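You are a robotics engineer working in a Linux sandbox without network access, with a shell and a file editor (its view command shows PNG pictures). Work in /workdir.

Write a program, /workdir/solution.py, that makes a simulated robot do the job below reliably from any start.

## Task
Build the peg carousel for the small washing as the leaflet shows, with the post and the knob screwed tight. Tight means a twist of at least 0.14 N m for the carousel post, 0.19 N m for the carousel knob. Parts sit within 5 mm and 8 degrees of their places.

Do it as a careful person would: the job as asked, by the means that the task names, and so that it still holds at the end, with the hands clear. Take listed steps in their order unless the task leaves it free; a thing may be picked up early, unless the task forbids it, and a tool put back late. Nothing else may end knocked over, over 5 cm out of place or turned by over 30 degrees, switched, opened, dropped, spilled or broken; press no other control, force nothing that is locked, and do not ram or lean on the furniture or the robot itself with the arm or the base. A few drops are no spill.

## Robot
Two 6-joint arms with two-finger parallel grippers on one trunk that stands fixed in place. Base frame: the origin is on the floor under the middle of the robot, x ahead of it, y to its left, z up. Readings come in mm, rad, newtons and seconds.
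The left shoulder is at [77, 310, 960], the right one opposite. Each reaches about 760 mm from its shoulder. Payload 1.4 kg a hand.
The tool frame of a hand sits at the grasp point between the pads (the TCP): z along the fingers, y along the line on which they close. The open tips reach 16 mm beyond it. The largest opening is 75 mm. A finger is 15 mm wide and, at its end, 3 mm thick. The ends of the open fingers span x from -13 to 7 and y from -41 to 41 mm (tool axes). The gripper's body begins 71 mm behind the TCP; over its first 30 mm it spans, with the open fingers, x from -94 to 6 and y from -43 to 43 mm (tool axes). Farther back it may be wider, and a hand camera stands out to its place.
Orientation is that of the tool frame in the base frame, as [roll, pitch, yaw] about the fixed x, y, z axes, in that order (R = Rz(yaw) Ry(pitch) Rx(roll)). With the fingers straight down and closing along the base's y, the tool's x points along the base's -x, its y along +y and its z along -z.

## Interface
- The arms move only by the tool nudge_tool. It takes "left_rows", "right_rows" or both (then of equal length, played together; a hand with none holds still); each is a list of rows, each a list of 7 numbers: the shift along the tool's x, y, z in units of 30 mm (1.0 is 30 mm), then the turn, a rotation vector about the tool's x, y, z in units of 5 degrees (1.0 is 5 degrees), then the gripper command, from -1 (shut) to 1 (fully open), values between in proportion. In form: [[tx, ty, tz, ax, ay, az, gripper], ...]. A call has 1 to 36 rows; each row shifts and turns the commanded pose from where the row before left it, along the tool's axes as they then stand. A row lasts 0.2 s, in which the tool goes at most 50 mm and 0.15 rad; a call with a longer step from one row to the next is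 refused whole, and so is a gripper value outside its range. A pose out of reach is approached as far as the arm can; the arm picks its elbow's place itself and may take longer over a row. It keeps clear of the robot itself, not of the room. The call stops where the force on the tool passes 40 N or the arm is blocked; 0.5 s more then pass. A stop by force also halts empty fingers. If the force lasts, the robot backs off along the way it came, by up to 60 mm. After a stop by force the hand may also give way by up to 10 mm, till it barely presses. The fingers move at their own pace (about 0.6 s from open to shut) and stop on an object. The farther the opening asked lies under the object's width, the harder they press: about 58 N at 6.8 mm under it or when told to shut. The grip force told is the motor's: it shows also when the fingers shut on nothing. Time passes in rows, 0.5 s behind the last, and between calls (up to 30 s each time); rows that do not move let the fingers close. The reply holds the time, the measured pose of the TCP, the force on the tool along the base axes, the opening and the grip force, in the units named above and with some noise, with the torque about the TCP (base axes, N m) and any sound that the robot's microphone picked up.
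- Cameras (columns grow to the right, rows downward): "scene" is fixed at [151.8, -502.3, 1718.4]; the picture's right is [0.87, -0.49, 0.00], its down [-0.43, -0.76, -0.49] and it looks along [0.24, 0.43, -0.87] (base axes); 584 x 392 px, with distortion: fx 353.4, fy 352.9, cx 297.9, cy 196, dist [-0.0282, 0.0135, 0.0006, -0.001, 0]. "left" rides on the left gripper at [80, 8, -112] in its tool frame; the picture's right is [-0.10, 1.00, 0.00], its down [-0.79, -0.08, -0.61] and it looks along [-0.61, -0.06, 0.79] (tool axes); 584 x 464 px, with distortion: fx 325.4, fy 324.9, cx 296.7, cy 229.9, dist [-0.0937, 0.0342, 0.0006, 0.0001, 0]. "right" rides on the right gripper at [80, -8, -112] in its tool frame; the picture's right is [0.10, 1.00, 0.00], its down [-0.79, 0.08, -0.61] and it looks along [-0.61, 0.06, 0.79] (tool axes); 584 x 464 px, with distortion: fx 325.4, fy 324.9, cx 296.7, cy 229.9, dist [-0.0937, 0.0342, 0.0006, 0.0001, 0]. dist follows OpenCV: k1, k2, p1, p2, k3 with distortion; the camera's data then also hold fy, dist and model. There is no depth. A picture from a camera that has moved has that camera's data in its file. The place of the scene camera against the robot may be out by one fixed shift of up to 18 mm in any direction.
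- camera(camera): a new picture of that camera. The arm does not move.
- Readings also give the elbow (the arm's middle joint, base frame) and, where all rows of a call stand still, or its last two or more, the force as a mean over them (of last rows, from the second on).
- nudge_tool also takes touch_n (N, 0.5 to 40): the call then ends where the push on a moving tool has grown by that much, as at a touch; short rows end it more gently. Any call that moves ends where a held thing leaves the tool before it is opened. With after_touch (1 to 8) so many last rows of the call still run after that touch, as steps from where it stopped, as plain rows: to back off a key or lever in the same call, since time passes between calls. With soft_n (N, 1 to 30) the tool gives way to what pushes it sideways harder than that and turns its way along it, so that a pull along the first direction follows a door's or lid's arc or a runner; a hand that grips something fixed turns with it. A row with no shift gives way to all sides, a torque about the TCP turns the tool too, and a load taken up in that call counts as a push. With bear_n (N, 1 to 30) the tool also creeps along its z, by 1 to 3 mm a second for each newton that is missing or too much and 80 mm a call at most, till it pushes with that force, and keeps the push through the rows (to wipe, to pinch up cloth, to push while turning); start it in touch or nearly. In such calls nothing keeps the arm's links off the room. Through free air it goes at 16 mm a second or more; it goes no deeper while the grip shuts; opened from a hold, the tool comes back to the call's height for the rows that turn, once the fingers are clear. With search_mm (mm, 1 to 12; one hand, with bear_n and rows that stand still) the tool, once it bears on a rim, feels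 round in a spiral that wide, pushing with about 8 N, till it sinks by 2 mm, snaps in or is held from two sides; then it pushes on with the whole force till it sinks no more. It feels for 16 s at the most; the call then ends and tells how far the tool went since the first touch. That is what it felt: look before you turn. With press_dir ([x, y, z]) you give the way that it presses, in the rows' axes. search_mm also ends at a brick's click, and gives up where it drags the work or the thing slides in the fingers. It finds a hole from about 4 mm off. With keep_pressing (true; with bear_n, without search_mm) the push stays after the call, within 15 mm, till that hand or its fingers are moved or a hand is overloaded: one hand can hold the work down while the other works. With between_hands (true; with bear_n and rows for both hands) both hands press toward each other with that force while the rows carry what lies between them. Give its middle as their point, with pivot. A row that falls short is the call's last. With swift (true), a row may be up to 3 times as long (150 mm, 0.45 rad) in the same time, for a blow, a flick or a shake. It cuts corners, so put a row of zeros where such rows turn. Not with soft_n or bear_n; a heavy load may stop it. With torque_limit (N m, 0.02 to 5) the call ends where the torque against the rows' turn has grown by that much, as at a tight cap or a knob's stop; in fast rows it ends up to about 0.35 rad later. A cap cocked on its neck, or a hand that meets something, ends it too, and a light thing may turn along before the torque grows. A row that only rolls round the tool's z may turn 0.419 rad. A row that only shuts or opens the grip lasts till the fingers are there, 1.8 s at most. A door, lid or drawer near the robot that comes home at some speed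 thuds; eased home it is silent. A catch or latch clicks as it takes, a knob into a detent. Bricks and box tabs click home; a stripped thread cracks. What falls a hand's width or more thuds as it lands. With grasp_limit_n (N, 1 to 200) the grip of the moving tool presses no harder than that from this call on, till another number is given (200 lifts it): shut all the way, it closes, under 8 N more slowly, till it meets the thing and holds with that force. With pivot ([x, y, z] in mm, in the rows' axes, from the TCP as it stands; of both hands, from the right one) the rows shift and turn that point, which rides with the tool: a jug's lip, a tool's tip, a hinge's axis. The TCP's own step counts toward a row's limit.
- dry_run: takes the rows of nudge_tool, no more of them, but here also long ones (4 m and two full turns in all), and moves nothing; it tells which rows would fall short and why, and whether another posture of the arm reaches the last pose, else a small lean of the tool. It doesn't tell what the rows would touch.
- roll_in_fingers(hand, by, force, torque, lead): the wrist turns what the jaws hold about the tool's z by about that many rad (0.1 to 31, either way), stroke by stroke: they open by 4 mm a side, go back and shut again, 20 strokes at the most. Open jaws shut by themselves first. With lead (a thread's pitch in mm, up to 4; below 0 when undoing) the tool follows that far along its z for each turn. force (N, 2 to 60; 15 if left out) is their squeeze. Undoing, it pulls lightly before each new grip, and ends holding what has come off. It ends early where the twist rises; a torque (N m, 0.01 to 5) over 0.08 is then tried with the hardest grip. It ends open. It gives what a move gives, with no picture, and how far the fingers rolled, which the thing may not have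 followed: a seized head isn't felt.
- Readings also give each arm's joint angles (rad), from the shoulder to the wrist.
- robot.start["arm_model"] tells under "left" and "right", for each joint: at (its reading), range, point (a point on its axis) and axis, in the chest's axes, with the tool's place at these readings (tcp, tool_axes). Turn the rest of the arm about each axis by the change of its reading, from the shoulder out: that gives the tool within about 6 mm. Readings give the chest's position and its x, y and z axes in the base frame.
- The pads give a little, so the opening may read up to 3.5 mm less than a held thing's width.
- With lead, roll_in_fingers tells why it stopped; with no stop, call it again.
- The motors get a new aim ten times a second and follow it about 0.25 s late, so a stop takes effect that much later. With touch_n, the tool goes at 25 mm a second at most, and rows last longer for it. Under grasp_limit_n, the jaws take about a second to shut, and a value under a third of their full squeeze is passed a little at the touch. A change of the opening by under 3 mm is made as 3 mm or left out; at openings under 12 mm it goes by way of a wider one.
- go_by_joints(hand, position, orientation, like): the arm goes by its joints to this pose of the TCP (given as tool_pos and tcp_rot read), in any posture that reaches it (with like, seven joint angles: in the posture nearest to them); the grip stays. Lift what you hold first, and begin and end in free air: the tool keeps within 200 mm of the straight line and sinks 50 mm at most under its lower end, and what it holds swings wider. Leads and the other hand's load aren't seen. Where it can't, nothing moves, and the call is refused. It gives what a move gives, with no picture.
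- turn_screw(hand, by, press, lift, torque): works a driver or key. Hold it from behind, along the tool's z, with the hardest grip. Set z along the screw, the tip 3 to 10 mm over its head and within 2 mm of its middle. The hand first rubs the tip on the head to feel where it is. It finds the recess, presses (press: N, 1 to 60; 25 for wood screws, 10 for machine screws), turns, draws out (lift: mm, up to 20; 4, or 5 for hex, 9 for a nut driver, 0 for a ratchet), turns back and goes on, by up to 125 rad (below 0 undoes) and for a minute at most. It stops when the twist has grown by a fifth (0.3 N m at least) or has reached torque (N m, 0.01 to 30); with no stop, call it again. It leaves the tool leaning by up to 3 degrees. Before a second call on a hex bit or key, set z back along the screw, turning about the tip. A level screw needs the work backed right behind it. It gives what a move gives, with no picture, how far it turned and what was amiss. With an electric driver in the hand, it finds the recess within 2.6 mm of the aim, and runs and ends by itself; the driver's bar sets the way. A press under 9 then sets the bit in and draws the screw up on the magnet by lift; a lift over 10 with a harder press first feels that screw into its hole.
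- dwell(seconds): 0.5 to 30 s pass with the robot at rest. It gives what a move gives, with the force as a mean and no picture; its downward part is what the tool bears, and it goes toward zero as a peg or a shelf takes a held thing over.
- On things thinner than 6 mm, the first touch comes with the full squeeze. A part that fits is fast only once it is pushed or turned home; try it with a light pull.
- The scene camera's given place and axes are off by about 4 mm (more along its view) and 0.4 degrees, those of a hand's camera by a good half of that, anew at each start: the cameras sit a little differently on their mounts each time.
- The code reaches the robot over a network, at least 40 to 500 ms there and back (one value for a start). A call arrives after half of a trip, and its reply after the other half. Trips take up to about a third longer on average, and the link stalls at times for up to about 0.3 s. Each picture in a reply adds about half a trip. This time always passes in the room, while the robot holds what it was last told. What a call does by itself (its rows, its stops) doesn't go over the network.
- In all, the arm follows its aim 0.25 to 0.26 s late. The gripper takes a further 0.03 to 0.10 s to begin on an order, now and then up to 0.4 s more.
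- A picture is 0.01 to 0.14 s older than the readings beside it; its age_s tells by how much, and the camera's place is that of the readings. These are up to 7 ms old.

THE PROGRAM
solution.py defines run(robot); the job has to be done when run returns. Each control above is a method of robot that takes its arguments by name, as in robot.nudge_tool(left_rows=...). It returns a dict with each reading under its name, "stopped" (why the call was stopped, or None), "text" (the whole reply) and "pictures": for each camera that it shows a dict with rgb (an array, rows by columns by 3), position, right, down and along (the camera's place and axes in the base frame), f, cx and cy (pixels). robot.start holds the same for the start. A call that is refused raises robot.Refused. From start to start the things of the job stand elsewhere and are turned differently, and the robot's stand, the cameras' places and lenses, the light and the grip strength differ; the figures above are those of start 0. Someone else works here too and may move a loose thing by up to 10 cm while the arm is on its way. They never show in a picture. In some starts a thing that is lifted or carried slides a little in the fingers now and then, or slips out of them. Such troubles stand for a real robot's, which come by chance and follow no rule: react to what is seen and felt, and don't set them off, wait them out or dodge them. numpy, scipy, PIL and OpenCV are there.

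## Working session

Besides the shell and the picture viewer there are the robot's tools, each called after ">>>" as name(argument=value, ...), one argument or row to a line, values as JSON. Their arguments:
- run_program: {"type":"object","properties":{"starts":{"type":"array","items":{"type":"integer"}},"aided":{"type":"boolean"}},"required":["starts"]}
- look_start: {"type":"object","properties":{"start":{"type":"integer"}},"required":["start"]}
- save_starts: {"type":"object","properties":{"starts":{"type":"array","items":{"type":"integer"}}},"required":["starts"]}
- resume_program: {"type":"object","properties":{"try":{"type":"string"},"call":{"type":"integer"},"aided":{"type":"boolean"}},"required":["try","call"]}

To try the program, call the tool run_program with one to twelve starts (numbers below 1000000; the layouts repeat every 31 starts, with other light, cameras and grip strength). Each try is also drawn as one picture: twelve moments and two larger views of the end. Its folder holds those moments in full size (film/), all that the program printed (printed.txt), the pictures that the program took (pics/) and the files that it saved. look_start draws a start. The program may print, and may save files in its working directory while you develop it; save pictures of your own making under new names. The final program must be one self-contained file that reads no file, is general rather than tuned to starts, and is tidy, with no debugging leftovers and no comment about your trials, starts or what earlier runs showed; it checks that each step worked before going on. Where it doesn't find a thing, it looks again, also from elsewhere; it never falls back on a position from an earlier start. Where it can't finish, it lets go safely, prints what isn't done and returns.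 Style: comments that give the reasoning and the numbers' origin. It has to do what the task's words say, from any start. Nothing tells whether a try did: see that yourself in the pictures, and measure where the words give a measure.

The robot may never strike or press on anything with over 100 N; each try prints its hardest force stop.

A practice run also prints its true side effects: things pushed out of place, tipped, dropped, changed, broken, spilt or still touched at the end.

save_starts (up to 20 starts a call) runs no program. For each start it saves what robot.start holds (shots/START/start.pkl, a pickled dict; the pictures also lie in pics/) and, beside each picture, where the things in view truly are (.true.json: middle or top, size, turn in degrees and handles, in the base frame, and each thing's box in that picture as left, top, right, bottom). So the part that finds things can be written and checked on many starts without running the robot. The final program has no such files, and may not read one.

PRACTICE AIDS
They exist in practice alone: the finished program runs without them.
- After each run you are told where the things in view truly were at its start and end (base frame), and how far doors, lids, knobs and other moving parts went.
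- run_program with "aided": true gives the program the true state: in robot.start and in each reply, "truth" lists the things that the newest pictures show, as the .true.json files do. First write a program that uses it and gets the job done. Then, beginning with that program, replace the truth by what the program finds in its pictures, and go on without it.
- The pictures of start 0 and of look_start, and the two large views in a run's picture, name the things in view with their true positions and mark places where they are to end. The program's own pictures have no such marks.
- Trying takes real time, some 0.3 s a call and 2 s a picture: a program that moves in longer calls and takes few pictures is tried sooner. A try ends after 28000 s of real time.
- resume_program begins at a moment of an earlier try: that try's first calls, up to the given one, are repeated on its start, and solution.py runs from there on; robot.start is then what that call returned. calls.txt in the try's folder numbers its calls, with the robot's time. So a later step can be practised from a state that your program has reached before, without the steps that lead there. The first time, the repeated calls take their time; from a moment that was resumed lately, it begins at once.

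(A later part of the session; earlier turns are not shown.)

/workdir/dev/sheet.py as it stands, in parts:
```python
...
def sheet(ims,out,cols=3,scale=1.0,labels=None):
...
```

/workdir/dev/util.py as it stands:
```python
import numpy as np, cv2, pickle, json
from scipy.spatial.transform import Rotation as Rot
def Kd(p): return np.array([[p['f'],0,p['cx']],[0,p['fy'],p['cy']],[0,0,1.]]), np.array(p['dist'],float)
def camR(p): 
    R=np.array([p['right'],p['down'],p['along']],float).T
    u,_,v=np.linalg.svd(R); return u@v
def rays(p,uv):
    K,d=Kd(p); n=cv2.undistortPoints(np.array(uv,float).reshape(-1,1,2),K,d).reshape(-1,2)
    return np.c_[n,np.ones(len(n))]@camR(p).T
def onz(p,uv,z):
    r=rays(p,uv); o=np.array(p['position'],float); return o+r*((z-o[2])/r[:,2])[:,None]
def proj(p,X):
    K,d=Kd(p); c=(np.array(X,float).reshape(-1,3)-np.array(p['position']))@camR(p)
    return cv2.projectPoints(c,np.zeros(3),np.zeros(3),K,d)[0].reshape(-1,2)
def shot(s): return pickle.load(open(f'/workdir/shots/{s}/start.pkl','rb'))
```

View /workdir/v/a.png

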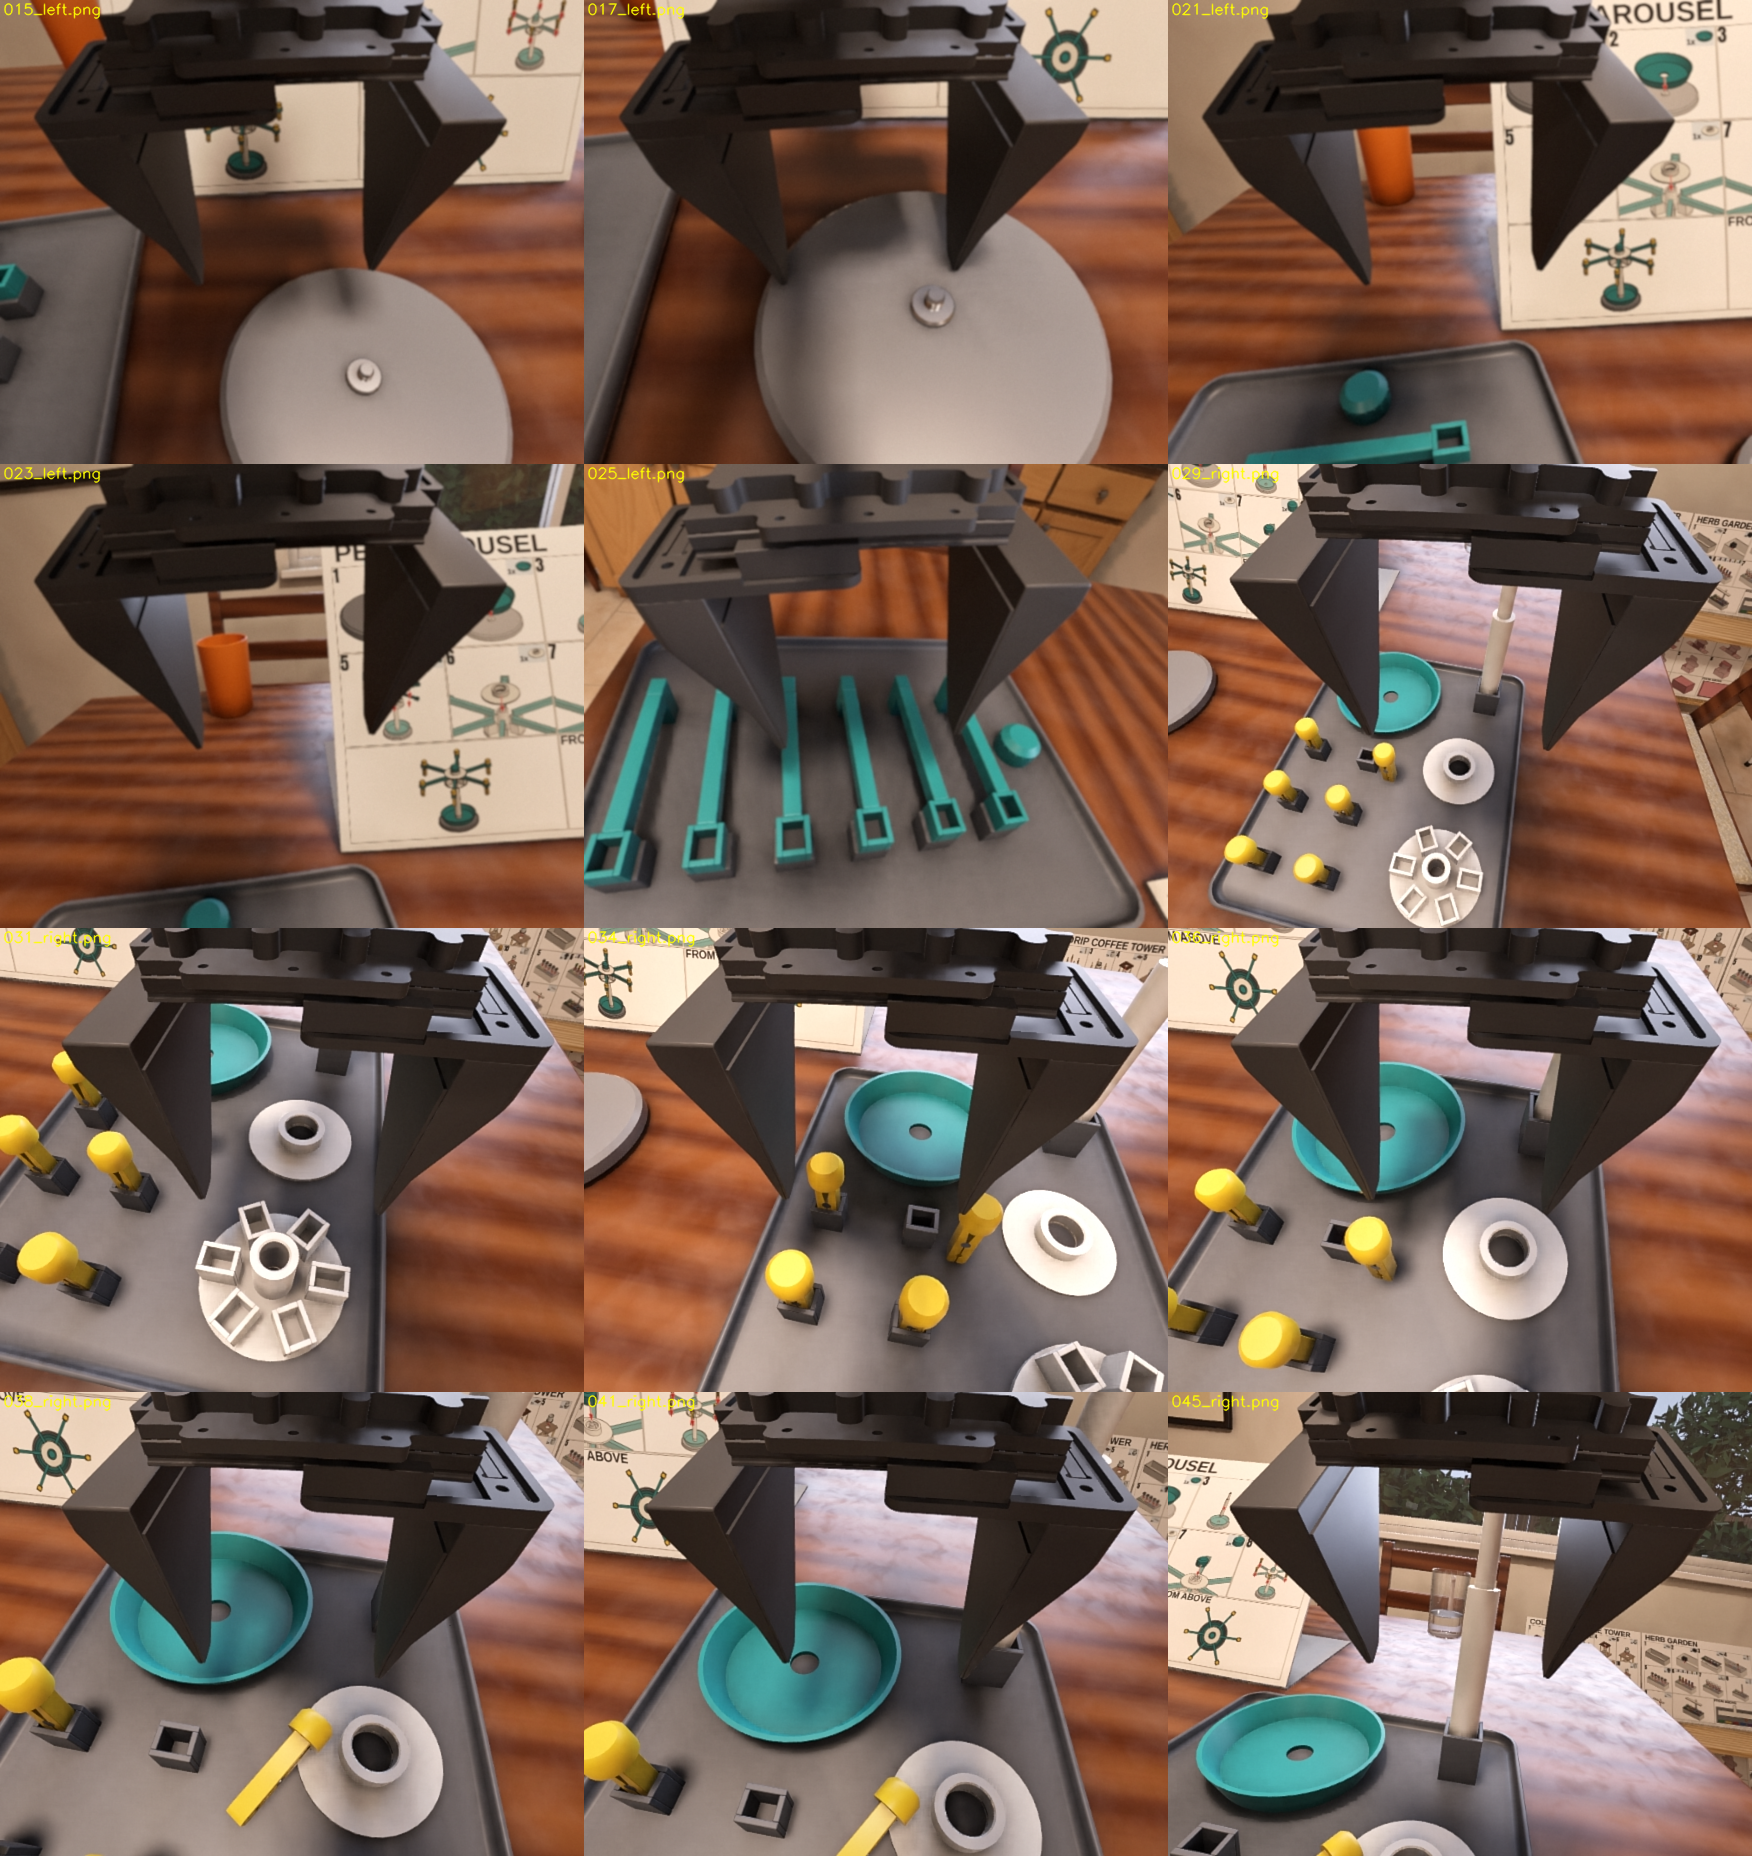

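```bash
cd /workdir/dev; python3 -c "
from util import *
for s in (0,5,12):
  m=shot(s)['arm_model']
  for h in ('left','right'):
    a=m[h]; P=np.array(a['point']);A=np.array(a['axis']);T=np.array(a['tool_axes']);t=np.array(a['tcp'])
    W=P[5]+A[5]*((P[6]-P[5])@A[5])
    e=P[1]-P[0]; e[2]=0; r0=np.linalg.norm(e); e/=r0
    ang=lambda v:np.arctan2(v@e,v[2])
    q=a['at']
    print(h,r0.round(2),np.linalg.norm(P[3]-P[1]).round(2),np.linalg.norm(P[4]-P[3]).round(2),np.linalg.norm(W-P[4]).round(2),(T@(t-W)).round(2),(T.T@(t-W)).round(2),
     'az',np.arctan2(e[1],e[0]).round(4),q[0],'up',(ang(P[3]-P[1])-q[1]).round(4),'fore',(ang(P[4]-P[3])-q[1]-q[3]).round(4),(ang(P[4]-P[3])-q[1]+q[3]).round(4),'w',(ang(W-P[4])-q[1]-q[3]-q[4]).round(4),q[5],q[6])
"
```

```text
left 19.96 264.02 252.19 74.02 [ 4.4040e+01 -2.0000e-02  1.6629e+02] [ 47.03  -0.   165.47] az 0.5421 -0.54262 up 0.0003 fore -0.2401 3.1577 w -6.2831 1.57621 -0.53425
right 20.01 263.97 252.24 74.04 [4.4050e+01 3.0000e-02 1.6629e+02] [4.6470e+01 1.0000e-02 1.6563e+02] az -0.6185 -0.61959 up -0.0001 fore -0.2405 3.1769 w -6.2837 1.5776 -0.6086
left 20.04 264.01 252.24 74.0 [ 4.399e+01 -2.000e-02  1.663e+02] [ 48.41   0.   165.07] az 0.4659 -0.46688 up -0.0002 fore -0.2402 3.1405 w -6.2829 1.58057 -0.45815
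right 20.01 264.04 252.24 74.03 [4.3950e+01 3.0000e-02 1.6623e+02] [4.2770e+01 3.0000e-02 1.6654e+02] az 0.268 0.26826 up -0.0 fore -0.2398 2.8508 w 0.0005 1.56347 0.25709
left 20.04 263.95 252.23 74.02 [ 4.3920e+01 -2.0000e-02  1.6636e+02] [ 4.1340e+01 -1.0000e-02  1.6702e+02] az -0.2111 0.20822 up -0.0 fore -0.2406 2.7376 w 0.0007 1.57045 0.20176
right 19.96 264.05 252.3 74.02 [ 43.97   0.   166.36] [ 4.7520e+01 -2.0000e-02  1.6538e+02] az -0.4233 -0.42499 up -0.0 fore -0.2401 3.1517 w -6.2827 1.58092 -0.41678
```

```bash
cd /workdir/dev; cat > kin.py <<'E'
import numpy as np
from scipy.spatial.transform import Rotation as Rot
UP=np.array([0,0,1.])
DOWN=np.diag([-1.,1,-1])
def rot(v): return Rot.from_rotvec(v).as_matrix()
def rotvec(R): return Rot.from_matrix(R).as_rotvec()
def RR(rpy): return Rot.from_euler('xyz',rpy).as_matrix()
def Rz(a): return rot([0,0,np.radians(a)])
def Ry(a): return rot([0,np.radians(a),0])
def Rx(a): return rot([np.radians(a),0,0])
def pose(R,p):
    T=np.eye(4); T[:3,:3]=R; T[:3,3]=p; return T
def inv(T): return pose(T[:3,:3].T,-T[:3,:3].T@T[:3,3])
def tool(az,pitch=0,side=0): return Rz(az)@Ry(-pitch)@Rx(side)@DOWN
BASE={'left':np.array([60,300,960.]),'right':np.array([60,-300,960.])}
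L1,L2,L3,R0,OFF=264.,252.24,74.,20.,np.array([44,0,166.3])
def ik(h,T):
    "az, shoulder, elbow, wrist pitch, wrist yaw, roll (about tool -z), stretch"
    R=T[:3,:3]; W=T[:3,3]-R@OFF-BASE[h]
    az=np.arctan2(W[1],W[0]); e=np.array([np.cos(az),np.sin(az),0]); n=np.cross(UP,e)
    z=R[:,2]; w=np.arctan2(z@e,z[2])%(2*np.pi); yaw=np.arcsin(np.clip(z@n,-1,1))
    r=W@e-R0-L3*np.sin(w); d=W[2]-L3*np.cos(w); D=np.hypot(r,d)
    c=np.clip((D*D-L1*L1-L2*L2)/(2*L1*L2),-1,1); b=np.arccos(c)
    q2=np.arctan2(r,d)-np.arctan2(L2*np.sin(b),L1+L2*c); q4=b+0.2401; q5=w-q2-q4
    x0=np.cos(w)*e-np.sin(w)*UP; y0=np.cross(z,x0)
    roll=-np.arctan2(R[:,0]@y0,R[:,0]@x0)
    return np.array([az,q2,q4,q5,yaw,roll]),D
def fk(h,q,frames=False):
    az,q2,q4,q5,yaw,roll=q
    e=np.array([np.cos(az),np.sin(az),0]); n=np.cross(UP,e)
    u=lambda a:np.sin(a)*e+np.cos(a)*UP
    P2=BASE[h]+R0*e; P4=P2+L1*u(q2); P5=P4+L2*u(q2+q4-0.2401); w=q2+q4+q5; W=P5+L3*u(w)
    z=np.cos(yaw)*u(w)+np.sin(yaw)*n; x0=np.cos(w)*e-np.sin(w)*UP; y0=np.cross(z,x0)
    x=np.cos(roll)*x0-np.sin(roll)*y0
    R=np.c_[x,np.cross(z,x),z]; T=pose(R,W+R@OFF)
    if frames: return T,np.array([BASE[h],P2,P4,P5,W,W]),np.array([UP,n,n,n,x0,-z])
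    return T
def ok(h,T,m=0.03,Dmax=510):
    q,D=ik(h,T)
    return D<Dmax and abs(q[3])<1.536-m and abs(q[4])<1.536-m and abs(q[5])<2.059-m and q[2]<3.05-m and -1.53<q[1]<2.05
def readq(h,a):
    s=-1 if h=='left' else 1
    return np.array([s*a[0],a[1],a[3],a[4],-s*(a[5]-np.pi/2)*-1,-s*a[6]])
E
python3 -c "
from kin import *; import pickle
np.set_printoptions(precision=3,suppress=True,linewidth=150)
for r in pickle.load(open('../runs/003_start0/log.pkl','rb'))[::2]:
  for h in ('left','right'):
    T=pose(RR(r[h+'_tcp_rot']),r[h+'_tool_pos']); q,D=ik(h,T)
    print(h,q,readq(h,r[h+'_joint angles']),round(D),np.abs(fk(h,q)-T).max().round(4))
"
```

```text
Traceback (most recent call last):
  File "<string>", line 6, in <module>
    T=pose(RR(r[h+'_tcp_rot']),r[h+'_tool_pos']); q,D=ik(h,T)
              ~^^^^^^^^^^^^^^
KeyError: 'left_tcp_rot'
```

```bash
cd /workdir/dev; python3 -c "
import pickle
r=pickle.load(open('../runs/003_start0/log.pkl','rb'))[0]
print({k:v for k,v in r.items() if k!='pictures'}); print({k:v for k,v in r['pictures']['left'].items() if k!='rgb'})
" | cut -c1-1200
```

```text
{'stopped': None, 'text': 'taken', 'taken': '', 'truth': [{'name': 'carousel foot', 'centre': [521.0, 179.0, 771.0], 'size': [150.0, 150.0, 32.0], 'yaw': -175.0, 'tilt': 0, 'foot_top_z': [755.0, 787.0]}, {'name': 'drip dish', 'centre': [576.0, -136.0, 772.0], 'size': [132.0, 132.0, 22.0], 'yaw': -92.0, 'tilt': 0, 'foot_top_z': [761.0, 783.0]}, {'name': 'carousel hub', 'centre': [375.0, -236.0, 785.0], 'size': [88.0, 88.0, 48.0], 'yaw': -92.0, 'tilt': 0, 'foot_top_z': [761.0, 809.0]}, {'name': 'carousel arm', 'centre': [357.0, 423.0, 778.0], 'size': [126.0, 18.0, 34.0], 'yaw': -83.0, 'tilt': 0, 'foot_top_z': [761.0, 795.0]}, {'name': 'hanging peg', 'centre': [356.0, -72.0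, 793.0], 'size': [21.0, 21.0, 64.0], 'yaw': -92.0, 'tilt': 0, 'foot_top_z': [761.0, 825.0]}, {'name': 'carousel arm', 'centre': [401.0, 428.0, 778.0], 'size': [126.0, 18.0, 34.0], 'yaw': -83.0, 'tilt': 0, 'foot_top_z': [761.0, 795.0]}, {'name': 'hanging peg', 'centre': [354.0, -134.0, 793.0], 'size': [21.0, 21.0, 64.0], 'yaw': -92.0, 'tilt': 0, 'foot_top_z': [761.0, 825.0]}, {'name': 'carousel arm', 'centre': [445.0, 434.0, 778.0], 'size': [126.0, 18.0, 34.0], 'yaw': -83.0, 'tilt': 0, 'foot_top_z': [761.0, 795.0]},
{'position': array([ 483.5,  299.9, 1024.9]), 'right': array([0.0813, 0.9961, 0.0343]), 'down': array([ 0.4414, -0.0668,  0.8949]), 'along': array([ 0.8936, -0.0576, -0.445 ]), 'f': 325.4, 'cx': 296.7, 'cy': 229.9, 'fy': 324.9, 'dist': array([-0.0937,  0.0342,  0.0006,  0.0001,  0.    ]), 'model': 'radial', 'age_s': 0.024}
```

```bash
cd /workdir; cat > dev/ex.py <<'E'
import numpy as np, pickle, time
from kin import *
np.set_printoptions(precision=2,suppress=True,linewidth=170)
class Ex:
    def __init__(s,robot):
        s.rb=robot; s.r=robot.start; s.cmd={h:s.meas(h) for h in BASE}; s.g={'left':1.,'right':1.}; s.log=[]
    def meas(s,h): return pose(RR(s.r[h+'_tcp_rot']),s.r[h+'_tool_pos'])
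    def q(s,h): return readq(h,s.r[h+'_joint angles'])
    def err(s,h):
        M=s.meas(h); C=s.cmd[h]
        return (M[:3,3]-C[:3,3]), np.degrees(rotvec(M[:3,:3]@C[:3,:3].T))
    def path(s,h,Ts,g=None,**kw):
        if g is not None: s.g[h]=g
        for k in range(0,len(Ts),36):
            rows=[]; C=s.cmd[h]
            for T in Ts[k:k+36]:
                D=inv(C)@T; rows.append([float(x) for x in (*D[:3,3]/30,*np.degrees(rotvec(D[:3,:3]))/5,s.g[h])]); C=T
            s.r=s.rb.nudge_tool(**{h+'_rows':rows},**kw); s.cmd[h]=C
            if s.r['stopped']:
                print('STOP',s.r['stopped']); s.cmd[h]=s.meas(h); break
        return s.r
    def line(s,A,B,step=35,ang=0.12):
        rv=rotvec(A[:3,:3].T@B[:3,:3]); d=B[:3,3]-A[:3,3]
        n=int(max(1,np.ceil(np.linalg.norm(d)/step),np.ceil(np.linalg.norm(rv)/ang)))
        return [pose(A[:3,:3]@rot(rv*i/n),A[:3,3]+d*i/n) for i in range(1,n+1)]
    def go(s,h,p,R,g=None,step=35,**kw):
        T=pose(R,p); Ts=s.line(s.cmd[h],T,step)
        if not all(ok(h,t,0,514) for t in Ts): print('UNREACH',h,p,[ik(h,t) for t in Ts if not ok(h,t,0,514)][0]); return s.r
        return s.path(h,Ts,g,**kw)
    def joints(s,h,p,R):
        s.r=s.rb.go_by_joints(hand=h,position=[float(x) for x in p],orientation=[float(x) for x in Rot.from_matrix(R).as_euler('xyz')]); s.cmd[h]=pose(R,p); return s.r
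    def pic(s,h,tag=''):
        r=s.rb.camera(camera=h); p=r['pictures'][h]
        s.log.append(dict(cam=h,tag=tag,pic=p,read={k:v for k,v in s.r.items() if k not in('pictures','text','truth')},cmd={k:v.copy() for k,v in s.cmd.items()},truth=r.get('truth'))); return p
    def show(s,h,t=''):
        e=s.err(h); print(t,'err',e[0],e[1],'dq',np.degrees(s.q(h)-ik(h,s.cmd[h])[0]),'F',s.r[h+'_contact_force'],s.r[h+'_ft_torque'],s.r['time_s'])
    def save(s): pickle.dump(s.log,open('log.pkl','wb'))
E
cat > solution.py <<'E'
import sys; sys.path.insert(0,'/workdir/dev')
from ex import *
def run(robot):
    e=Ex(robot); h='left'; t0=time.time()
    print(ik(h,e.meas(h))[0],e.q(h)); print(ik('right',e.meas('right'))[0],e.q('right'))
    r=e.joints(h,[400,250,950],tool(0,10)); e.show(h,'joints'); print(r['text'][:200])
    print(robot.dry_run(left_rows=[[-10,0,0,0,0,0,1]])['text'])
    P=np.array([400,250,950.]); R=tool(0,10)
    for ax in range(3):
        for k in list(range(1,7))+list(range(5,-7,-1))+[-4,-2,0]:
            d=np.zeros(3); d[ax]=k*2.
            e.go(h,P+d,R); print(ax,k*2,e.meas(h)[:3,3]-P,e.err(h)[1],np.degrees(e.q(h)-ik(h,e.cmd[h])[0]),e.r[h+'_contact_force'])
    print(time.time()-t0)
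    e.r=robot.dwell(seconds=3); e.show(h,'dwell')
    rng=np.random.default_rng(0)
    for amp in (0.03,0.02,0.012):
      for trial in range(4):
        T=pose(R,P+rng.uniform(-15,15,3)); e.go(h,T[:3,3],R); e.show(h,'plain')
        q=ik(h,T)[0]; n=12
        Ts=[fk(h,q+amp*(1-i/n)*(-1)**(i//2 if trial%2 else i)*np.array([1,1,1,2,2,2])) for i in range(n)]+[T]
        try: e.path(h,Ts,swift=True)
        except Exception as x: print(x)
        e.show(h,'dither %g %d'%(amp,trial%2))
    print(time.time()-t0)
E
```

```text
(no output)
```

>>> run_program(
  starts=[0],
)

```text
start 0: the program ran to its end; ended at 105 s after 90 calls; force stops 0; side effects: none; picture: runs/004_start0/film.png
truly, at the start (base frame, mm): carousel foot middle [521.0, 179.0, 771.0], turned -175.0 degrees; drip dish middle [576.0, -136.0, 772.0], turned -92.0 degrees; carousel hub middle [375.0, -236.0, 785.0], turned -92.0 degrees; carousel arm middle [357.0, 423.0, 778.0], turned -83.0 degrees; hanging peg middle [356.0, -72.0, 793.0], turned -92.0 degrees; carousel arm middle [401.0, 428.0, 778.0], turned -83.0 degrees; hanging peg middle [354.0, -134.0, 793.0], turned -92.0 degrees; carousel arm middle [445.0, 434.0, 778.0], turned -83.0 degrees; hanging peg middle [418.0, -75.0, 793.0], turned -92.0 degrees; carousel arm middle [488.0, 440.0, 778.0], turned -83.0 degrees; hanging peg middle [416.0, -137.0, 793.0], turned -92.0 degrees; carousel arm middle [532.0, 445.0, 778.0], turned -83.0 degrees; hanging peg middle [480.0, -77.0, 793.0], turned -92.0 degrees; carousel arm middle [576.0, 451.0, 778.0], turned -83.0 degrees; hanging peg middle [467.0, -166.0, 793.0], turned 86.0 degrees; clamp disc middle [489.0, -241.0, 768.0], turned -92.0 degrees
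truly, at the end (base frame, mm): carousel foot middle [521.0, 179.0, 771.0], turned -175.0 degrees; drip dish middle [576.0, -136.0, 772.0], turned -92.0 degrees; carousel hub middle [375.0, -236.0, 785.0], turned -92.0 degrees; carousel arm middle [357.0, 423.0, 778.0], turned -83.0 degrees; hanging peg middle [356.0, -72.0, 793.0], turned -92.0 degrees; carousel arm middle [401.0, 428.0, 778.0], turned -83.0 degrees; hanging peg middle [354.0, -134.0, 793.0], turned -92.0 degrees; carousel arm middle [445.0, 434.0, 778.0], turned -83.0 degrees; hanging peg middle [418.0, -75.0, 793.0], turned -92.0 degrees; carousel arm middle [488.0, 440.0, 778.0], turned -83.0 degrees; hanging peg middle [416.0, -137.0, 793.0], turned -92.0 degrees; carousel arm middle [532.0, 445.0, 778.0], turned -83.0 degrees; hanging peg middle [480.0, -77.0, 793.0], turned -92.0 degrees; carousel arm middle [576.0, 451.0, 778.0], turned -83.0 degrees; hanging peg middle [467.0, -166.0, 793.0], turned 86.0 degrees; clamp disc middle [489.0, -241.0, 768.0], turned -92.0 degrees

plain err [-2.35  0.12  0.72] [0.09 0.32 0.34] dq [-0.01 -0.22  0.21  0.35 -2.31  0.28] F [0.2, 0.2, 0.6] [0.0, 0.04, 0.03] 69.4
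dither 0.03 1 err [-1.35  1.42 -0.98] [0.2  0.09 0.36] dq [ 0.1  -0.11  0.44 -0.16 -2.36  0.1 ] F [1.7, -1.1, 0.3] [0.02, 0.04, 0.02] 72.6
plain err [ 3.48 -0.81 -4.09] [-0.32 -0.83 -0.78] dq [ 0.03  0.07  0.83 -1.69 -3.1  -0.8 ] F [-0.2, -0.8, -0.4] [0.01, -0.02, -0.03] 73.5
dither 0.02 0 err [-1.12 -0.51 -1.79] [0.09 0.26 0.05] dq [-0.14  0.07  0.26 -0.08 -3.51  0.24] F [1.6, -0.1, 0.1] [0.01, 0.03, 0.02] 76.7
plain err [-4.17  0.5  -2.44] [0.59 1.01 0.88] dq [-0.12  0.16  0.37  0.55 -2.91  1.02] F [1.9, -0.9, 0.6] [0.01, 0.03, 0.02] 77.5
dither 0.02 1 err [-0.77  0.8  -1.64] [-0.03  0.2  -0.1 ] dq [ 0.05  0.05  0.37 -0.14 -2.22 -0.19] F [1.7, -0.3, -0.2] [-0.02, 0.04, 0.01] 80.7
plain err [-3.09  1.42  1.75] [-0.09  0.32 -0.74] dq [ 0.23 -0.54  0.2   0.51 -2.69 -0.91] F [-0.6, 0.8, 0.8] [0.02, 0.03, -0.03] 81.5
dither 0.02 0 err [-1.49  0.32 -1.35] [0.09 0.2  0.22] dq [ 0.06 -0.02  0.43 -0.12 -3.09  0.18] F [1.0, -0.8, 1.1] [0.01, 0.01, 0.01] 84.8
plain err [ 2.87 -0.12 -4.12] [ 0.09 -0.48  0.34] dq [-0.05  0.28  0.57 -1.34 -2.79  0.28] F [0.2, 0.1, -1.6] [0.0, -0.03, 0.07] 85.6
dither 0.02 1 err [-1.03  0.38 -1.62] [-0.03  0.2  -0.1 ] dq [ 0.06 -0.01  0.4  -0.25 -2.56 -0.12] F [-1.8, 0.1, -0.8] [0.0, 0.01, 0.02] 88.9
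plain err [ 3.44  0.79 -1.22] [-0.21 -0.89 -0.53] dq [ 0.19 -0.05  0.33 -1.2  -2.74 -0.69] F [-2.8, 1.0, -0.1] [0.01, 0.01, -0.01] 89.7
dither 0.012 0 err [ 0.94 -0.31 -0.52] [ 0.03 -0.08 -0.02] dq [ 0.02  0.13 -0.07 -0.23 -2.97  0.05] F [-0.2, 0.1, -0.3] [-0.03, 0.03, 0.03] 92.9
plain err [-3.93 -0.47 -0.41] [0.2  0.49 0.64] dq [-0.24 -0.39  0.65  0.3  -2.58  0.74] F [-2.7, -0.2, -1.1] [0.0, 0.05, 0.05] 93.7
dither 0.012 1 err [-0.13  0.03 -1.11] [-0.03 -0.03  0.02] dq [-0.01  0.01  0.25 -0.21 -2.4   0.05] F [-1.3, 0.0, -0.5] [-0.04, 0.01, 0.05] 96.9
plain err [-3.65  1.73 -1.25] [ 0.1   1.18 -0.59] dq [ 0.23  0.32 -0.04  1.05 -2.73 -0.79] F [2.6, 0.2, 0.0] [0.02, 0.03, -0.05] 97.7
dither 0.012 0 err [-2.45  0.33 -2.65] [0.09 0.37 0.11] dq [ 0.   -0.2   0.87 -0.27 -2.96  0.12] F [-0.6, 0.0, -1.6] [0.01, 0.03, 0.0] 100.9
plain err [-0.44  0.04 -3.91] [-0.03 -0.2   0.6 ] dq [-0.03 -0.16  1.11 -1.04 -2.85  0.54] F [-0.3, 0.0, -1.5] [0.01, 0.0, 0.03] 101.7
dither 0.012 1 err [-1.44  0.14 -2.31] [ 0.09  0.32 -0.02] dq [-0.03 -0.05  0.6  -0.24 -2.73  0.03] F [0.9, 0.1, -0.9] [0.0, -0.01, 0.0] 105.0
82.86912512779236
```

```bash
cd /workdir; cat $(ls -d runs/* | tail -1)/printed.txt
```

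```text
[ 0.54  0.09  1.7   1.36  0.01 -0.53] [ 0.54  0.09  1.7   1.36 -0.01 -0.53]
[-0.62  0.08  1.71  1.36 -0.01  0.61] [-0.62  0.08  1.71  1.36  0.01  0.61]
joints err [-3.4  1.2  0.8] [-0.08  0.6  -2.  ] dq [ 0.12 -0.29  0.29  0.53 -2.32 -2.12] F [-2.9, -0.1, -0.4] [0.03, 0.0, 0.01] 1.2
time_s: 1.2
left_tool_pos: [396.6, 251.2, 950.8]
left_tcp_rot: [-3.14, 0.164, 3.107]
left_contact_force: [-2.9, -0.1, -0.4]
left_ft_torque: [0.03, 0.0, 0.01]
left_opening: 75.0
left_grasp_force: 0.1
l
left hand would fall short: row 1 (row 1: joint 4 at its end (1 is at the shoulder); short by 178.0 mm and 0.0 rad; no clear posture reaches the last pose from here)
0 2 [-0.5 -0.4  0.2] [-0.2   0.2  -0.64] [-0.04 -0.38  0.45  0.12 -2.37 -0.65] [-3.1, -0.4, -0.2]
0 4 [ 2.9 -0.6  0.6] [-0.26 -0.08 -0.65] [ 0.03 -0.31  0.34 -0.13 -2.36 -0.6 ] [-3.5, 0.3, 0.1]
0 6 [ 5.5 -0.7 -0.2] [-0.26 -0.2  -0.65] [-0.01 -0.35  0.34 -0.27 -2.35 -0.56] [-2.2, 1.4, -0.1]
0 8 [ 8.4 -1.1  1. ] [-0.32 -0.37 -0.66] [-0.05 -0.39  0.18 -0.41 -2.35 -0.52] [-3.6, 0.3, -0.7]
0 10 [10.1 -0.8  0.5] [-0.32 -0.37 -0.55] [ 0.02 -0.43  0.37 -0.44 -2.34 -0.48] [-2.8, 0.9, -1.1]
0 12 [12.7 -0.7  1.8] [-0.43 -0.43 -0.45] [ 0.09 -0.24 -0.01 -0.13 -2.33 -0.43] [-2.4, 0.9, -1.3]
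0 10 [11.3 -0.5  0.8] [-0.32 -0.08 -0.43] [ 0.13  0.2  -0.43  0.14 -2.34 -0.48] [0.7, 0.3, 1.4]
0 8 [ 6.5 -0.4 -1.6] [-0.2   0.6  -0.53] [ 0.06  0.3   0.01  0.28 -2.35 -0.52] [3.2, -0.3, 0.7]
0 6 [ 4.6 -0.3 -1.7] [-0.2   0.6  -0.53] [-0.01  0.28  0.    0.25 -2.35 -0.56] [3.1, -0.6, 0.4]
0 4 [ 3.8 -0.3 -1.7] [-0.2   0.6  -0.53] [ 0.03  0.5  -0.23  0.27 -2.36 -0.6 ] [3.3, 0.8, 0.2]
0 2 [ 0.9 -0.4 -2. ] [-0.2   0.6  -0.53] [ 0.08  0.42 -0.06  0.17 -2.37 -0.59] [2.7, 0.5, 0.6]
0 0 [-0.7 -0.4 -1.2] [-0.2   0.6  -0.53] [ 0.01  0.4  -0.23  0.3  -2.38 -0.63] [3.1, 0.1, 0.9]
0 -2 [-2.6  0.  -1.2] [-0.2   0.6  -0.53] [ 0.05  0.44 -0.16  0.37 -2.38 -0.68] [2.5, -0.6, 1.0]
0 -4 [-5.4 -0.8 -1.3] [-0.2   0.72 -0.53] [ 0.04  0.36 -0.15  0.38 -2.39 -0.49] [2.9, 0.1, 0.6]
0 -6 [-7.6 -0.4 -1. ] [-0.2   0.72 -0.53] [ 0.09  0.28 -0.07  0.38 -2.4  -0.54] [2.7, 0.9, 0.1]
0 -8 [-8.8 -0.5 -1.1] [-0.31  0.6  -0.55] [ 0.02  0.42 -0.22  0.38 -2.41 -0.47] [3.1, 0.0, 0.4]
0 -10 [-10.7  -0.6  -1.2] [-0.31  0.6  -0.55] [ 0.07  0.34 -0.25  0.44 -2.42 -0.52] [3.0, 0.5, -0.3]
0 -12 [-12.9   0.   -1.2] [-0.31  0.6  -0.55] [ 0.11  0.37 -0.22  0.43 -2.42 -0.56] [2.1, -1.0, 0.5]
0 -8 [-9.8 -0.4  0.3] [-0.31  0.2  -0.55] [ 0.02 -0.26  0.35  0.1  -2.41 -0.47] [-2.3, 0.2, -0.8]
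0 -4 [-3.3 -0.8  1.1] [-0.37 -0.31 -0.44] [ 0.04 -0.16 -0.03 -0.14 -2.39 -0.38] [-3.3, 0.0, -0.1]
0 0 [ 1.4 -1.   0.6] [-0.37 -0.43 -0.39] [ 0.01 -0.12 -0.   -0.27 -2.38 -0.4 ] [-2.8, 0.6, 0.0]
1 2 [1.2 0.6 1. ] [-0.43 -0.26 -0.17] [-0.08 -0.05 -0.2  -0.13 -2.32 -0.09] [-0.7, 0.3, -0.2]
1 4 [1.  2.  1.1] [-0.37 -0.2  -0.04] [-0.11  0.01 -0.27 -0.05 -2.27  0.22] [-2.1, 0.5, -1.3]
1 6 [1.  3.6 1.3] [-0.37 -0.2   0.25] [-0.2   0.06 -0.35 -0.02 -2.21  0.42] [-0.5, -0.2, 0.8]
1 8 [0.4 6.2 0.4] [-0.32 -0.09  0.32] [-0.12  0.   -0.19  0.   -2.16  0.45] [0.5, -1.3, 0.1]
1 10 [0.8 8.4 0.7] [-0.32 -0.09  0.32] [-0.04  0.06 -0.26  0.02 -2.04  0.48] [0.4, -0.8, -0.3]
1 12 [ 0.7 10.3  0.7] [-0.2  -0.08  0.34] [-0.18  0.11 -0.27  0.04 -1.99  0.56] [2.0, -1.4, 0.3]
1 10 [ 0.1  9.1 -0.3] [-0.2   0.09  0.17] [-0.04  0.06 -0.09  0.02 -2.04  0.25] [0.1, -0.6, 0.2]
1 8 [ 0.   7.6 -0.1] [-0.2   0.09 -0.06] [ 0.05  0.12 -0.02  0.   -2.16 -0.07] [-0.2, 1.3, -1.0]
1 6 [-0.1  5.5 -0.4] [-0.2   0.09 -0.36] [-0.03  0.06 -0.06 -0.02 -2.21 -0.27] [-0.5, 0.4, 0.6]
1 4 [-0.3  4.6  0.1] [-0.2   0.09 -0.41] [ 0.18  0.01  0.01 -0.05 -2.27 -0.58] [0.6, 0.1, 0.8]
1 2 [-0.5  2.3 -0.2] [-0.2   0.09 -0.53] [ 0.09 -0.05  0.09 -0.07 -2.32 -0.61] [-0.6, 0.5, 0.7]
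1 0 [-0.6  0.8 -0.4] [-0.32  0.09 -0.55] [ 0.24 -0.12  0.17 -0.1  -2.38 -0.69] [-2.2, 1.0, -0.9]
1 -2 [-0.9 -1.5 -0.3] [-0.32  0.09 -0.55] [ 0.27 -0.18  0.26 -0.13 -2.43 -0.72] [-2.2, 0.4, -0.2]
1 -4 [-0.3 -2.4 -0.1] [-0.32  0.03 -0.55] [ 0.35 -0.13  0.29 -0.15 -2.48 -0.85] [-1.3, 0.7, 0.1]
1 -6 [ 0.4 -5.8  0.3] [-0.43 -0.08 -0.57] [ 0.15 -0.15  0.03 -0.18 -2.54 -0.76] [-2.7, 0.3, 0.0]
1 -8 [ 0.6 -8.8  0.7] [-0.49 -0.2  -0.58] [ 0.07 -0.11 -0.04 -0.21 -2.59 -0.67] [-2.6, 1.0, -1.0]
1 -10 [  0.4 -10.5   0.6] [-0.49 -0.2  -0.58] [ 0.1  -0.18  0.17 -0.25 -2.76 -0.64] [0.3, -0.1, -0.6]
1 -12 [  0.  -12.4   0.4] [-0.49 -0.08 -0.58] [ 0.12 -0.26  0.16 -0.28 -2.81 -0.66] [-2.0, 0.7, 0.8]
1 -8 [  0.5 -10.    0.3] [-0.49 -0.2  -0.29] [-0.1  -0.11  0.07 -0.21 -2.71 -0.04] [-0.2, -0.4, 1.1]
1 -4 [-0.7 -6.2 -0.6] [-0.49  0.09  0.24] [-0.16 -0.08  0.17 -0.15 -2.6   0.46] [0.8, -0.4, 0.4]
1 0 [-0.7 -1.8 -1. ] [-0.37  0.2   0.31] [-0.16  0.06  0.11 -0.1  -2.49  0.57] [1.3, 0.1, 0.2]
2 2 [ 0.1 -1.9  0.1] [-0.37 -0.03  0.37] [-0.05  0.09  0.3  -0.43 -2.49  0.51] [-0.9, -0.5, -1.1]
2 4 [ 0.3 -1.4  2. ] [-0.37 -0.03  0.37] [-0.05  0.12  0.32 -0.48 -2.49  0.4 ] [-0.6, 0.0, -1.4]
2 6 [ 0.  -1.4  3.4] [-0.37  0.14  0.26] [ 0.01  0.08  0.45 -0.52 -2.49  0.4 ] [0.4, 0.0, -1.6]
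2 8 [ 0.4 -1.4  5.7] [-0.37 -0.03  0.31] [ 0.01  0.11  0.36 -0.45 -2.49  0.4 ] [-0.4, -0.1, -1.0]
2 10 [ 0.7 -1.3  8.7] [-0.37 -0.03  0.31] [ 0.01  0.12  0.11 -0.33 -2.49  0.4 ] [0.1, -0.2, -0.9]
2 12 [ 0.6 -1.2 10.4] [-0.37 -0.03  0.31] [ 0.01  0.14  0.14 -0.38 -2.49  0.4 ] [-0.9, -0.3, -1.0]
2 10 [ 0.  -1.   9.6] [-0.26  0.2   0.33] [ 0.01  0.12 -0.06  0.07 -2.49  0.4 ] [1.3, -0.4, -0.1]
2 8 [-1.7 -0.8  7. ] [-0.32  0.49  0.32] [ 0.01  0.11  0.08  0.23 -2.49  0.4 ] [2.6, -0.9, 0.6]
2 6 [-0.8 -0.8  6.1] [-0.32  0.32  0.27] [ 0.01  0.08 -0.23  0.39 -2.49  0.28] [1.9, -0.5, 0.4]
2 4 [-1.1 -0.2  4.8] [-0.32  0.43  0.27] [ 0.12  0.06 -0.26  0.56 -2.49  0.17] [2.1, 0.5, 1.3]
2 2 [-1.5 -0.2  2.1] [-0.32  0.43  0.27] [ 0.12  0.03 -0.1   0.37 -2.49  0.17] [1.0, -1.3, 0.9]
2 0 [-1.6 -0.3  0.9] [-0.32  0.43  0.27] [ 0.12 -0.   -0.23  0.53 -2.49  0.17] [2.1, -0.4, 0.5]
2 -2 [-1.  -0.4 -0.5] [-0.32  0.32  0.27] [ 0.01  0.02 -0.3   0.58 -2.49  0.17] [1.4, -1.0, 0.9]
2 -4 [-0.6 -0.7 -2.5] [-0.32  0.2   0.21] [ 0.01 -0.02 -0.3   0.51 -2.49  0.17] [0.2, 0.4, 0.2]
2 -6 [-1.2 -0.4 -4.7] [-0.26  0.32  0.22] [ 0.01 -0.06 -0.24  0.55 -2.49  0.17] [0.8, 0.0, 0.0]
2 -8 [-0.6 -0.6 -5.9] [-0.32  0.09  0.27] [ 0.01 -0.11 -0.41  0.59 -2.49  0.17] [-0.4, 0.6, 1.1]
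2 -10 [-0.5 -0.2 -8.1] [-0.32  0.09  0.27] [ 0.12 -0.04 -0.29  0.46 -2.49  0.17] [0.2, -0.5, 0.8]
2 -12 [ -1.2  -0.3 -10.6] [-0.32  0.2   0.27] [ 0.01 -0.09 -0.22  0.5  -2.49  0.17] [-0.5, -0.1, 0.6]
2 -8 [ 0.6  0.  -8.7] [-0.37 -0.2   0.31] [ 0.12 -0.11  0.28 -0.38 -2.49  0.17] [-1.5, 0.8, -1.3]
2 -4 [ 0.3 -0.8 -5.6] [-0.37 -0.09  0.25] [ 0.01 -0.02  0.39 -0.47 -2.49  0.17] [-0.3, 0.3, -1.0]
2 0 [ 1.3 -0.8 -1. ] [-0.37 -0.31  0.2 ] [ 0.01  0.06  0.11 -0.5  -2.49  0.17] [-0.2, -0.1, -0.6]
43.14555215835571
dwell err [ 0.8 -0.8 -0.8] [-0.37 -0.2   0.25] dq [ 0.01  0.06  0.11 -0.38 -2.49  0.17] F [-0.3, -0.4, -0.6] [-0.02, -0.04, -0.03] 56.3
plain err [-2.41  0.71  1.17] [-0.31  0.49 -0.55] dq [ 0.19 -0.17 -0.07  0.58 -2.66 -0.69] F [-0.3, 0.3, 0.7] [0.01, 0.03, 0.01] 57.2
dither 0.03 0 err [ 0.29  0.11 -1.63] [ 0.2   0.09 -0.06] dq [-0.09  0.23  0.1  -0.23 -3.23 -0.06] F [-1.2, 0.5, -0.4] [0.03, -0.01, 0.01] 60.4
plain err [ 2.9  -0.2  -2.38] [ 0.32 -0.37  0.49] dq [-0.18  0.29  0.15 -0.8  -2.85  0.57] F [2.9, -0.7, 0.6] [0.0, -0.02, 0.03] 61.4
dither 0.03 1 err [-0.2   0.4  -1.68] [ 0.09 -0.03  0.11] dq [-0.01  0.12  0.38 -0.34 -2.45  0.11] F [-1.5, 0.1, 0.0] [0.02, 0.06, -0.03] 64.6
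plain err [-3.2   1.62 -1.11] [0.2  0.37 0.13] dq [ 0.17 -0.31  0.69  0.12 -2.46 -0.07] F [-2.0, 0.7, -0.9] [-0.02, 0.02, -0.01] 65.4
dither 0.03 0 err [ 0.   -0.18 -0.61] [-0.02 -0.2  -0.21] dq [-0.   -0.08  0.29 -0.4  -2.41 -0.07] F [0.7, 0.5, 1.6] [0.01, -0.05, 0.02] 68.6
plain err [-2.35  0.12  0.72] [0.09 0.32 0.34] dq [-0.01 -0.22  0.21  0.35 -2.31  0.28] F [0.2, 0.2, 0.6] [0.0, 0.04, 0.03] 69.4
dither 0.03 1 err [-1.35  1.42 -0.98] [0.2  0.09 0.36] dq [ 0.1  -0.11  0.44 -0.16 -2.36  0.1 ] F [1.7, -1.1, 0.3] [0.02, 0.04, 0.02] 72.6
plain err [ 3.48 -0.81 -4.09] [-0.32 -0.83 -0.78] dq [ 0.03  0.07  0.83 -1.69 -3.1  -0.8 ] F [-0.2, -0.8, -0.4] [0.01, -0.02, -0.03] 73.5
dither 0.02 0 err [-1.12 -0.51 -1.79] [0.09 0.26 0.05] dq [-0.14  0.07  0.26 -0.08 -3.51  0.24] F [1.6, -0.1, 0.1] [0.01, 0.03, 0.02] 76.7
plain err [-4.17  0.5  -2.44] [0.59 1.01 0.88] dq [-0.12  0.16  0.37  0.55 -2.91  1.02] F [1.9, -0.9, 0.6] [0.01, 0.03, 0.02] 77.5
dither 0.02 1 err [-0.77  0.8  -1.64] [-0.03  0.2  -0.1 ] dq [ 0.05  0.05  0.37 -0.14 -2.22 -0.19] F [1.7, -0.3, -0.2] [-0.02, 0.04, 0.01] 80.7
plain err [-3.09  1.42  1.75] [-0.09  0.32 -0.74] dq [ 0.23 -0.54  0.2   0.51 -2.69 -0.91] F [-0.6, 0.8, 0.8] [0.02, 0.03, -0.03] 81.5
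dither 0.02 0 err [-1.49  0.32 -1.35] [0.09 0.2  0.22] dq [ 0.06 -0.02  0.43 -0.12 -3.09  0.18] F [1.0, -0.8, 1.1] [0.01, 0.01, 0.01] 84.8
plain err [ 2.87 -0.12 -4.12] [ 0.09 -0.48  0.34] dq [-0.05  0.28  0.57 -1.34 -2.79  0.28] F [0.2, 0.1, -1.6] [0.0, -0.03, 0.07] 85.6
dither 0.02 1 err [-1.03  0.38 -1.62] [-0.03  0.2  -0.1 ] dq [ 0.06 -0.01  0.4  -0.25 -2.56 -0.12] F [-1.8, 0.1, -0.8] [0.0, 0.01, 0.02] 88.9
plain err [ 3.44  0.79 -1.22] [-0.21 -0.89 -0.53] dq [ 0.19 -0.05  0.33 -1.2  -2.74 -0.69] F [-2.8, 1.0, -0.1] [0.01, 0.01, -0.01] 89.7
dither 0.012 0 err [ 0.94 -0.31 -0.52] [ 0.03 -0.08 -0.02] dq [ 0.02  0.13 -0.07 -0.23 -2.97  0.05] F [-0.2, 0.1, -0.3] [-0.03, 0.03, 0.03] 92.9
plain err [-3.93 -0.47 -0.41] [0.2  0.49 0.64] dq [-0.24 -0.39  0.65  0.3  -2.58  0.74] F [-2.7, -0.2, -1.1] [0.0, 0.05, 0.05] 93.7
dither 0.012 1 err [-0.13  0.03 -1.11] [-0.03 -0.03  0.02] dq [-0.01  0.01  0.25 -0.21 -2.4   0.05] F [-1.3, 0.0, -0.5] [-0.04, 0.01, 0.05] 96.9
plain err [-3.65  1.73 -1.25] [ 0.1   1.18 -0.59] dq [ 0.23  0.32 -0.04  1.05 -2.73 -0.79] F [2.6, 0.2, 0.0] [0.02, 0.03, -0.05] 97.7
dither 0.012 0 err [-2.45  0.33 -2.65] [0.09 0.37 0.11] dq [ 0.   -0.2   0.87 -0.27 -2.96  0.12] F [-0.6, 0.0, -1.6] [0.01, 0.03, 0.0] 100.9
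plain err [-0.44  0.04 -3.91] [-0.03 -0.2   0.6 ] dq [-0.03 -0.16  1.11 -1.04 -2.85  0.54] F [-0.3, 0.0, -1.5] [0.01, 0.0, 0.03] 101.7
dither 0.012 1 err [-1.44  0.14 -2.31] [ 0.09  0.32 -0.02] dq [-0.03 -0.05  0.6  -0.24 -2.73  0.03] F [0.9, 0.1, -0.9] [0.0, -0.01, 0.0] 105.0
82.86912512779236
```

```bash
cd /workdir/dev; sed -i 's/-s\*(a\[5\]-np.pi\/2)\*-1/-s*(a[5]-np.pi\/2)/' kin.py; python3 -c "
from util import *; from kin import *; from sheet import sheet
ims=[]
for s,h in ((2,'right'),(9,'left'),(23,'left')):
    d=shot(s); p=d['pictures']['scene']; T=pose(RR(d[h+'_tcp_rot']),d[h+'_tool_pos'])
    k=4; c=proj(p,T[:3,:3]@[0,0,-120]+T[:3,3])[0].astype(int); x0,y0=max(c[0]-70,0),max(c[1]-95,0)
    im=cv2.resize(np.clip((p['rgb'][y0:y0+190,x0:x0+140,::-1]/255.)**0.6*255,0,255).astype(np.uint8),None,fx=k,fy=k,interpolation=cv2.INTER_CUBIC)
    def L(a,b,col=(0,255,0)):
        u=(proj(p,np.array([a,b])@T[:3,:3].T+T[:3,3])-[x0,y0]+.5)*k; cv2.line(im,tuple(u[0].astype(int)),tuple(u[1].astype(int)),col,1)
    def B(lo,hi,col):
        for i in range(3):
            for a in (0,1):
                for b in (0,1):
                    A=list(lo);j,l=(i+1)%3,(i+2)%3;A[j]=(lo,hi)[a][j];A[l]=(lo,hi)[b][l];Bq=list(A);Bq[i]=hi[i];L(A,Bq,col)
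    B((-94,-43,-101),(6,43,-71),(0,255,0)); B((-13,-41,0),(7,41,16),(0,0,255)); B((75,-5,-117),(85,5,-107),(255,0,0)); L((-44,0,-166),(-44,0,-240),(0,255,255))
    ims.append(im)
sheet(ims,'../v/a.png',3)
"
```

```text
(no output)
```

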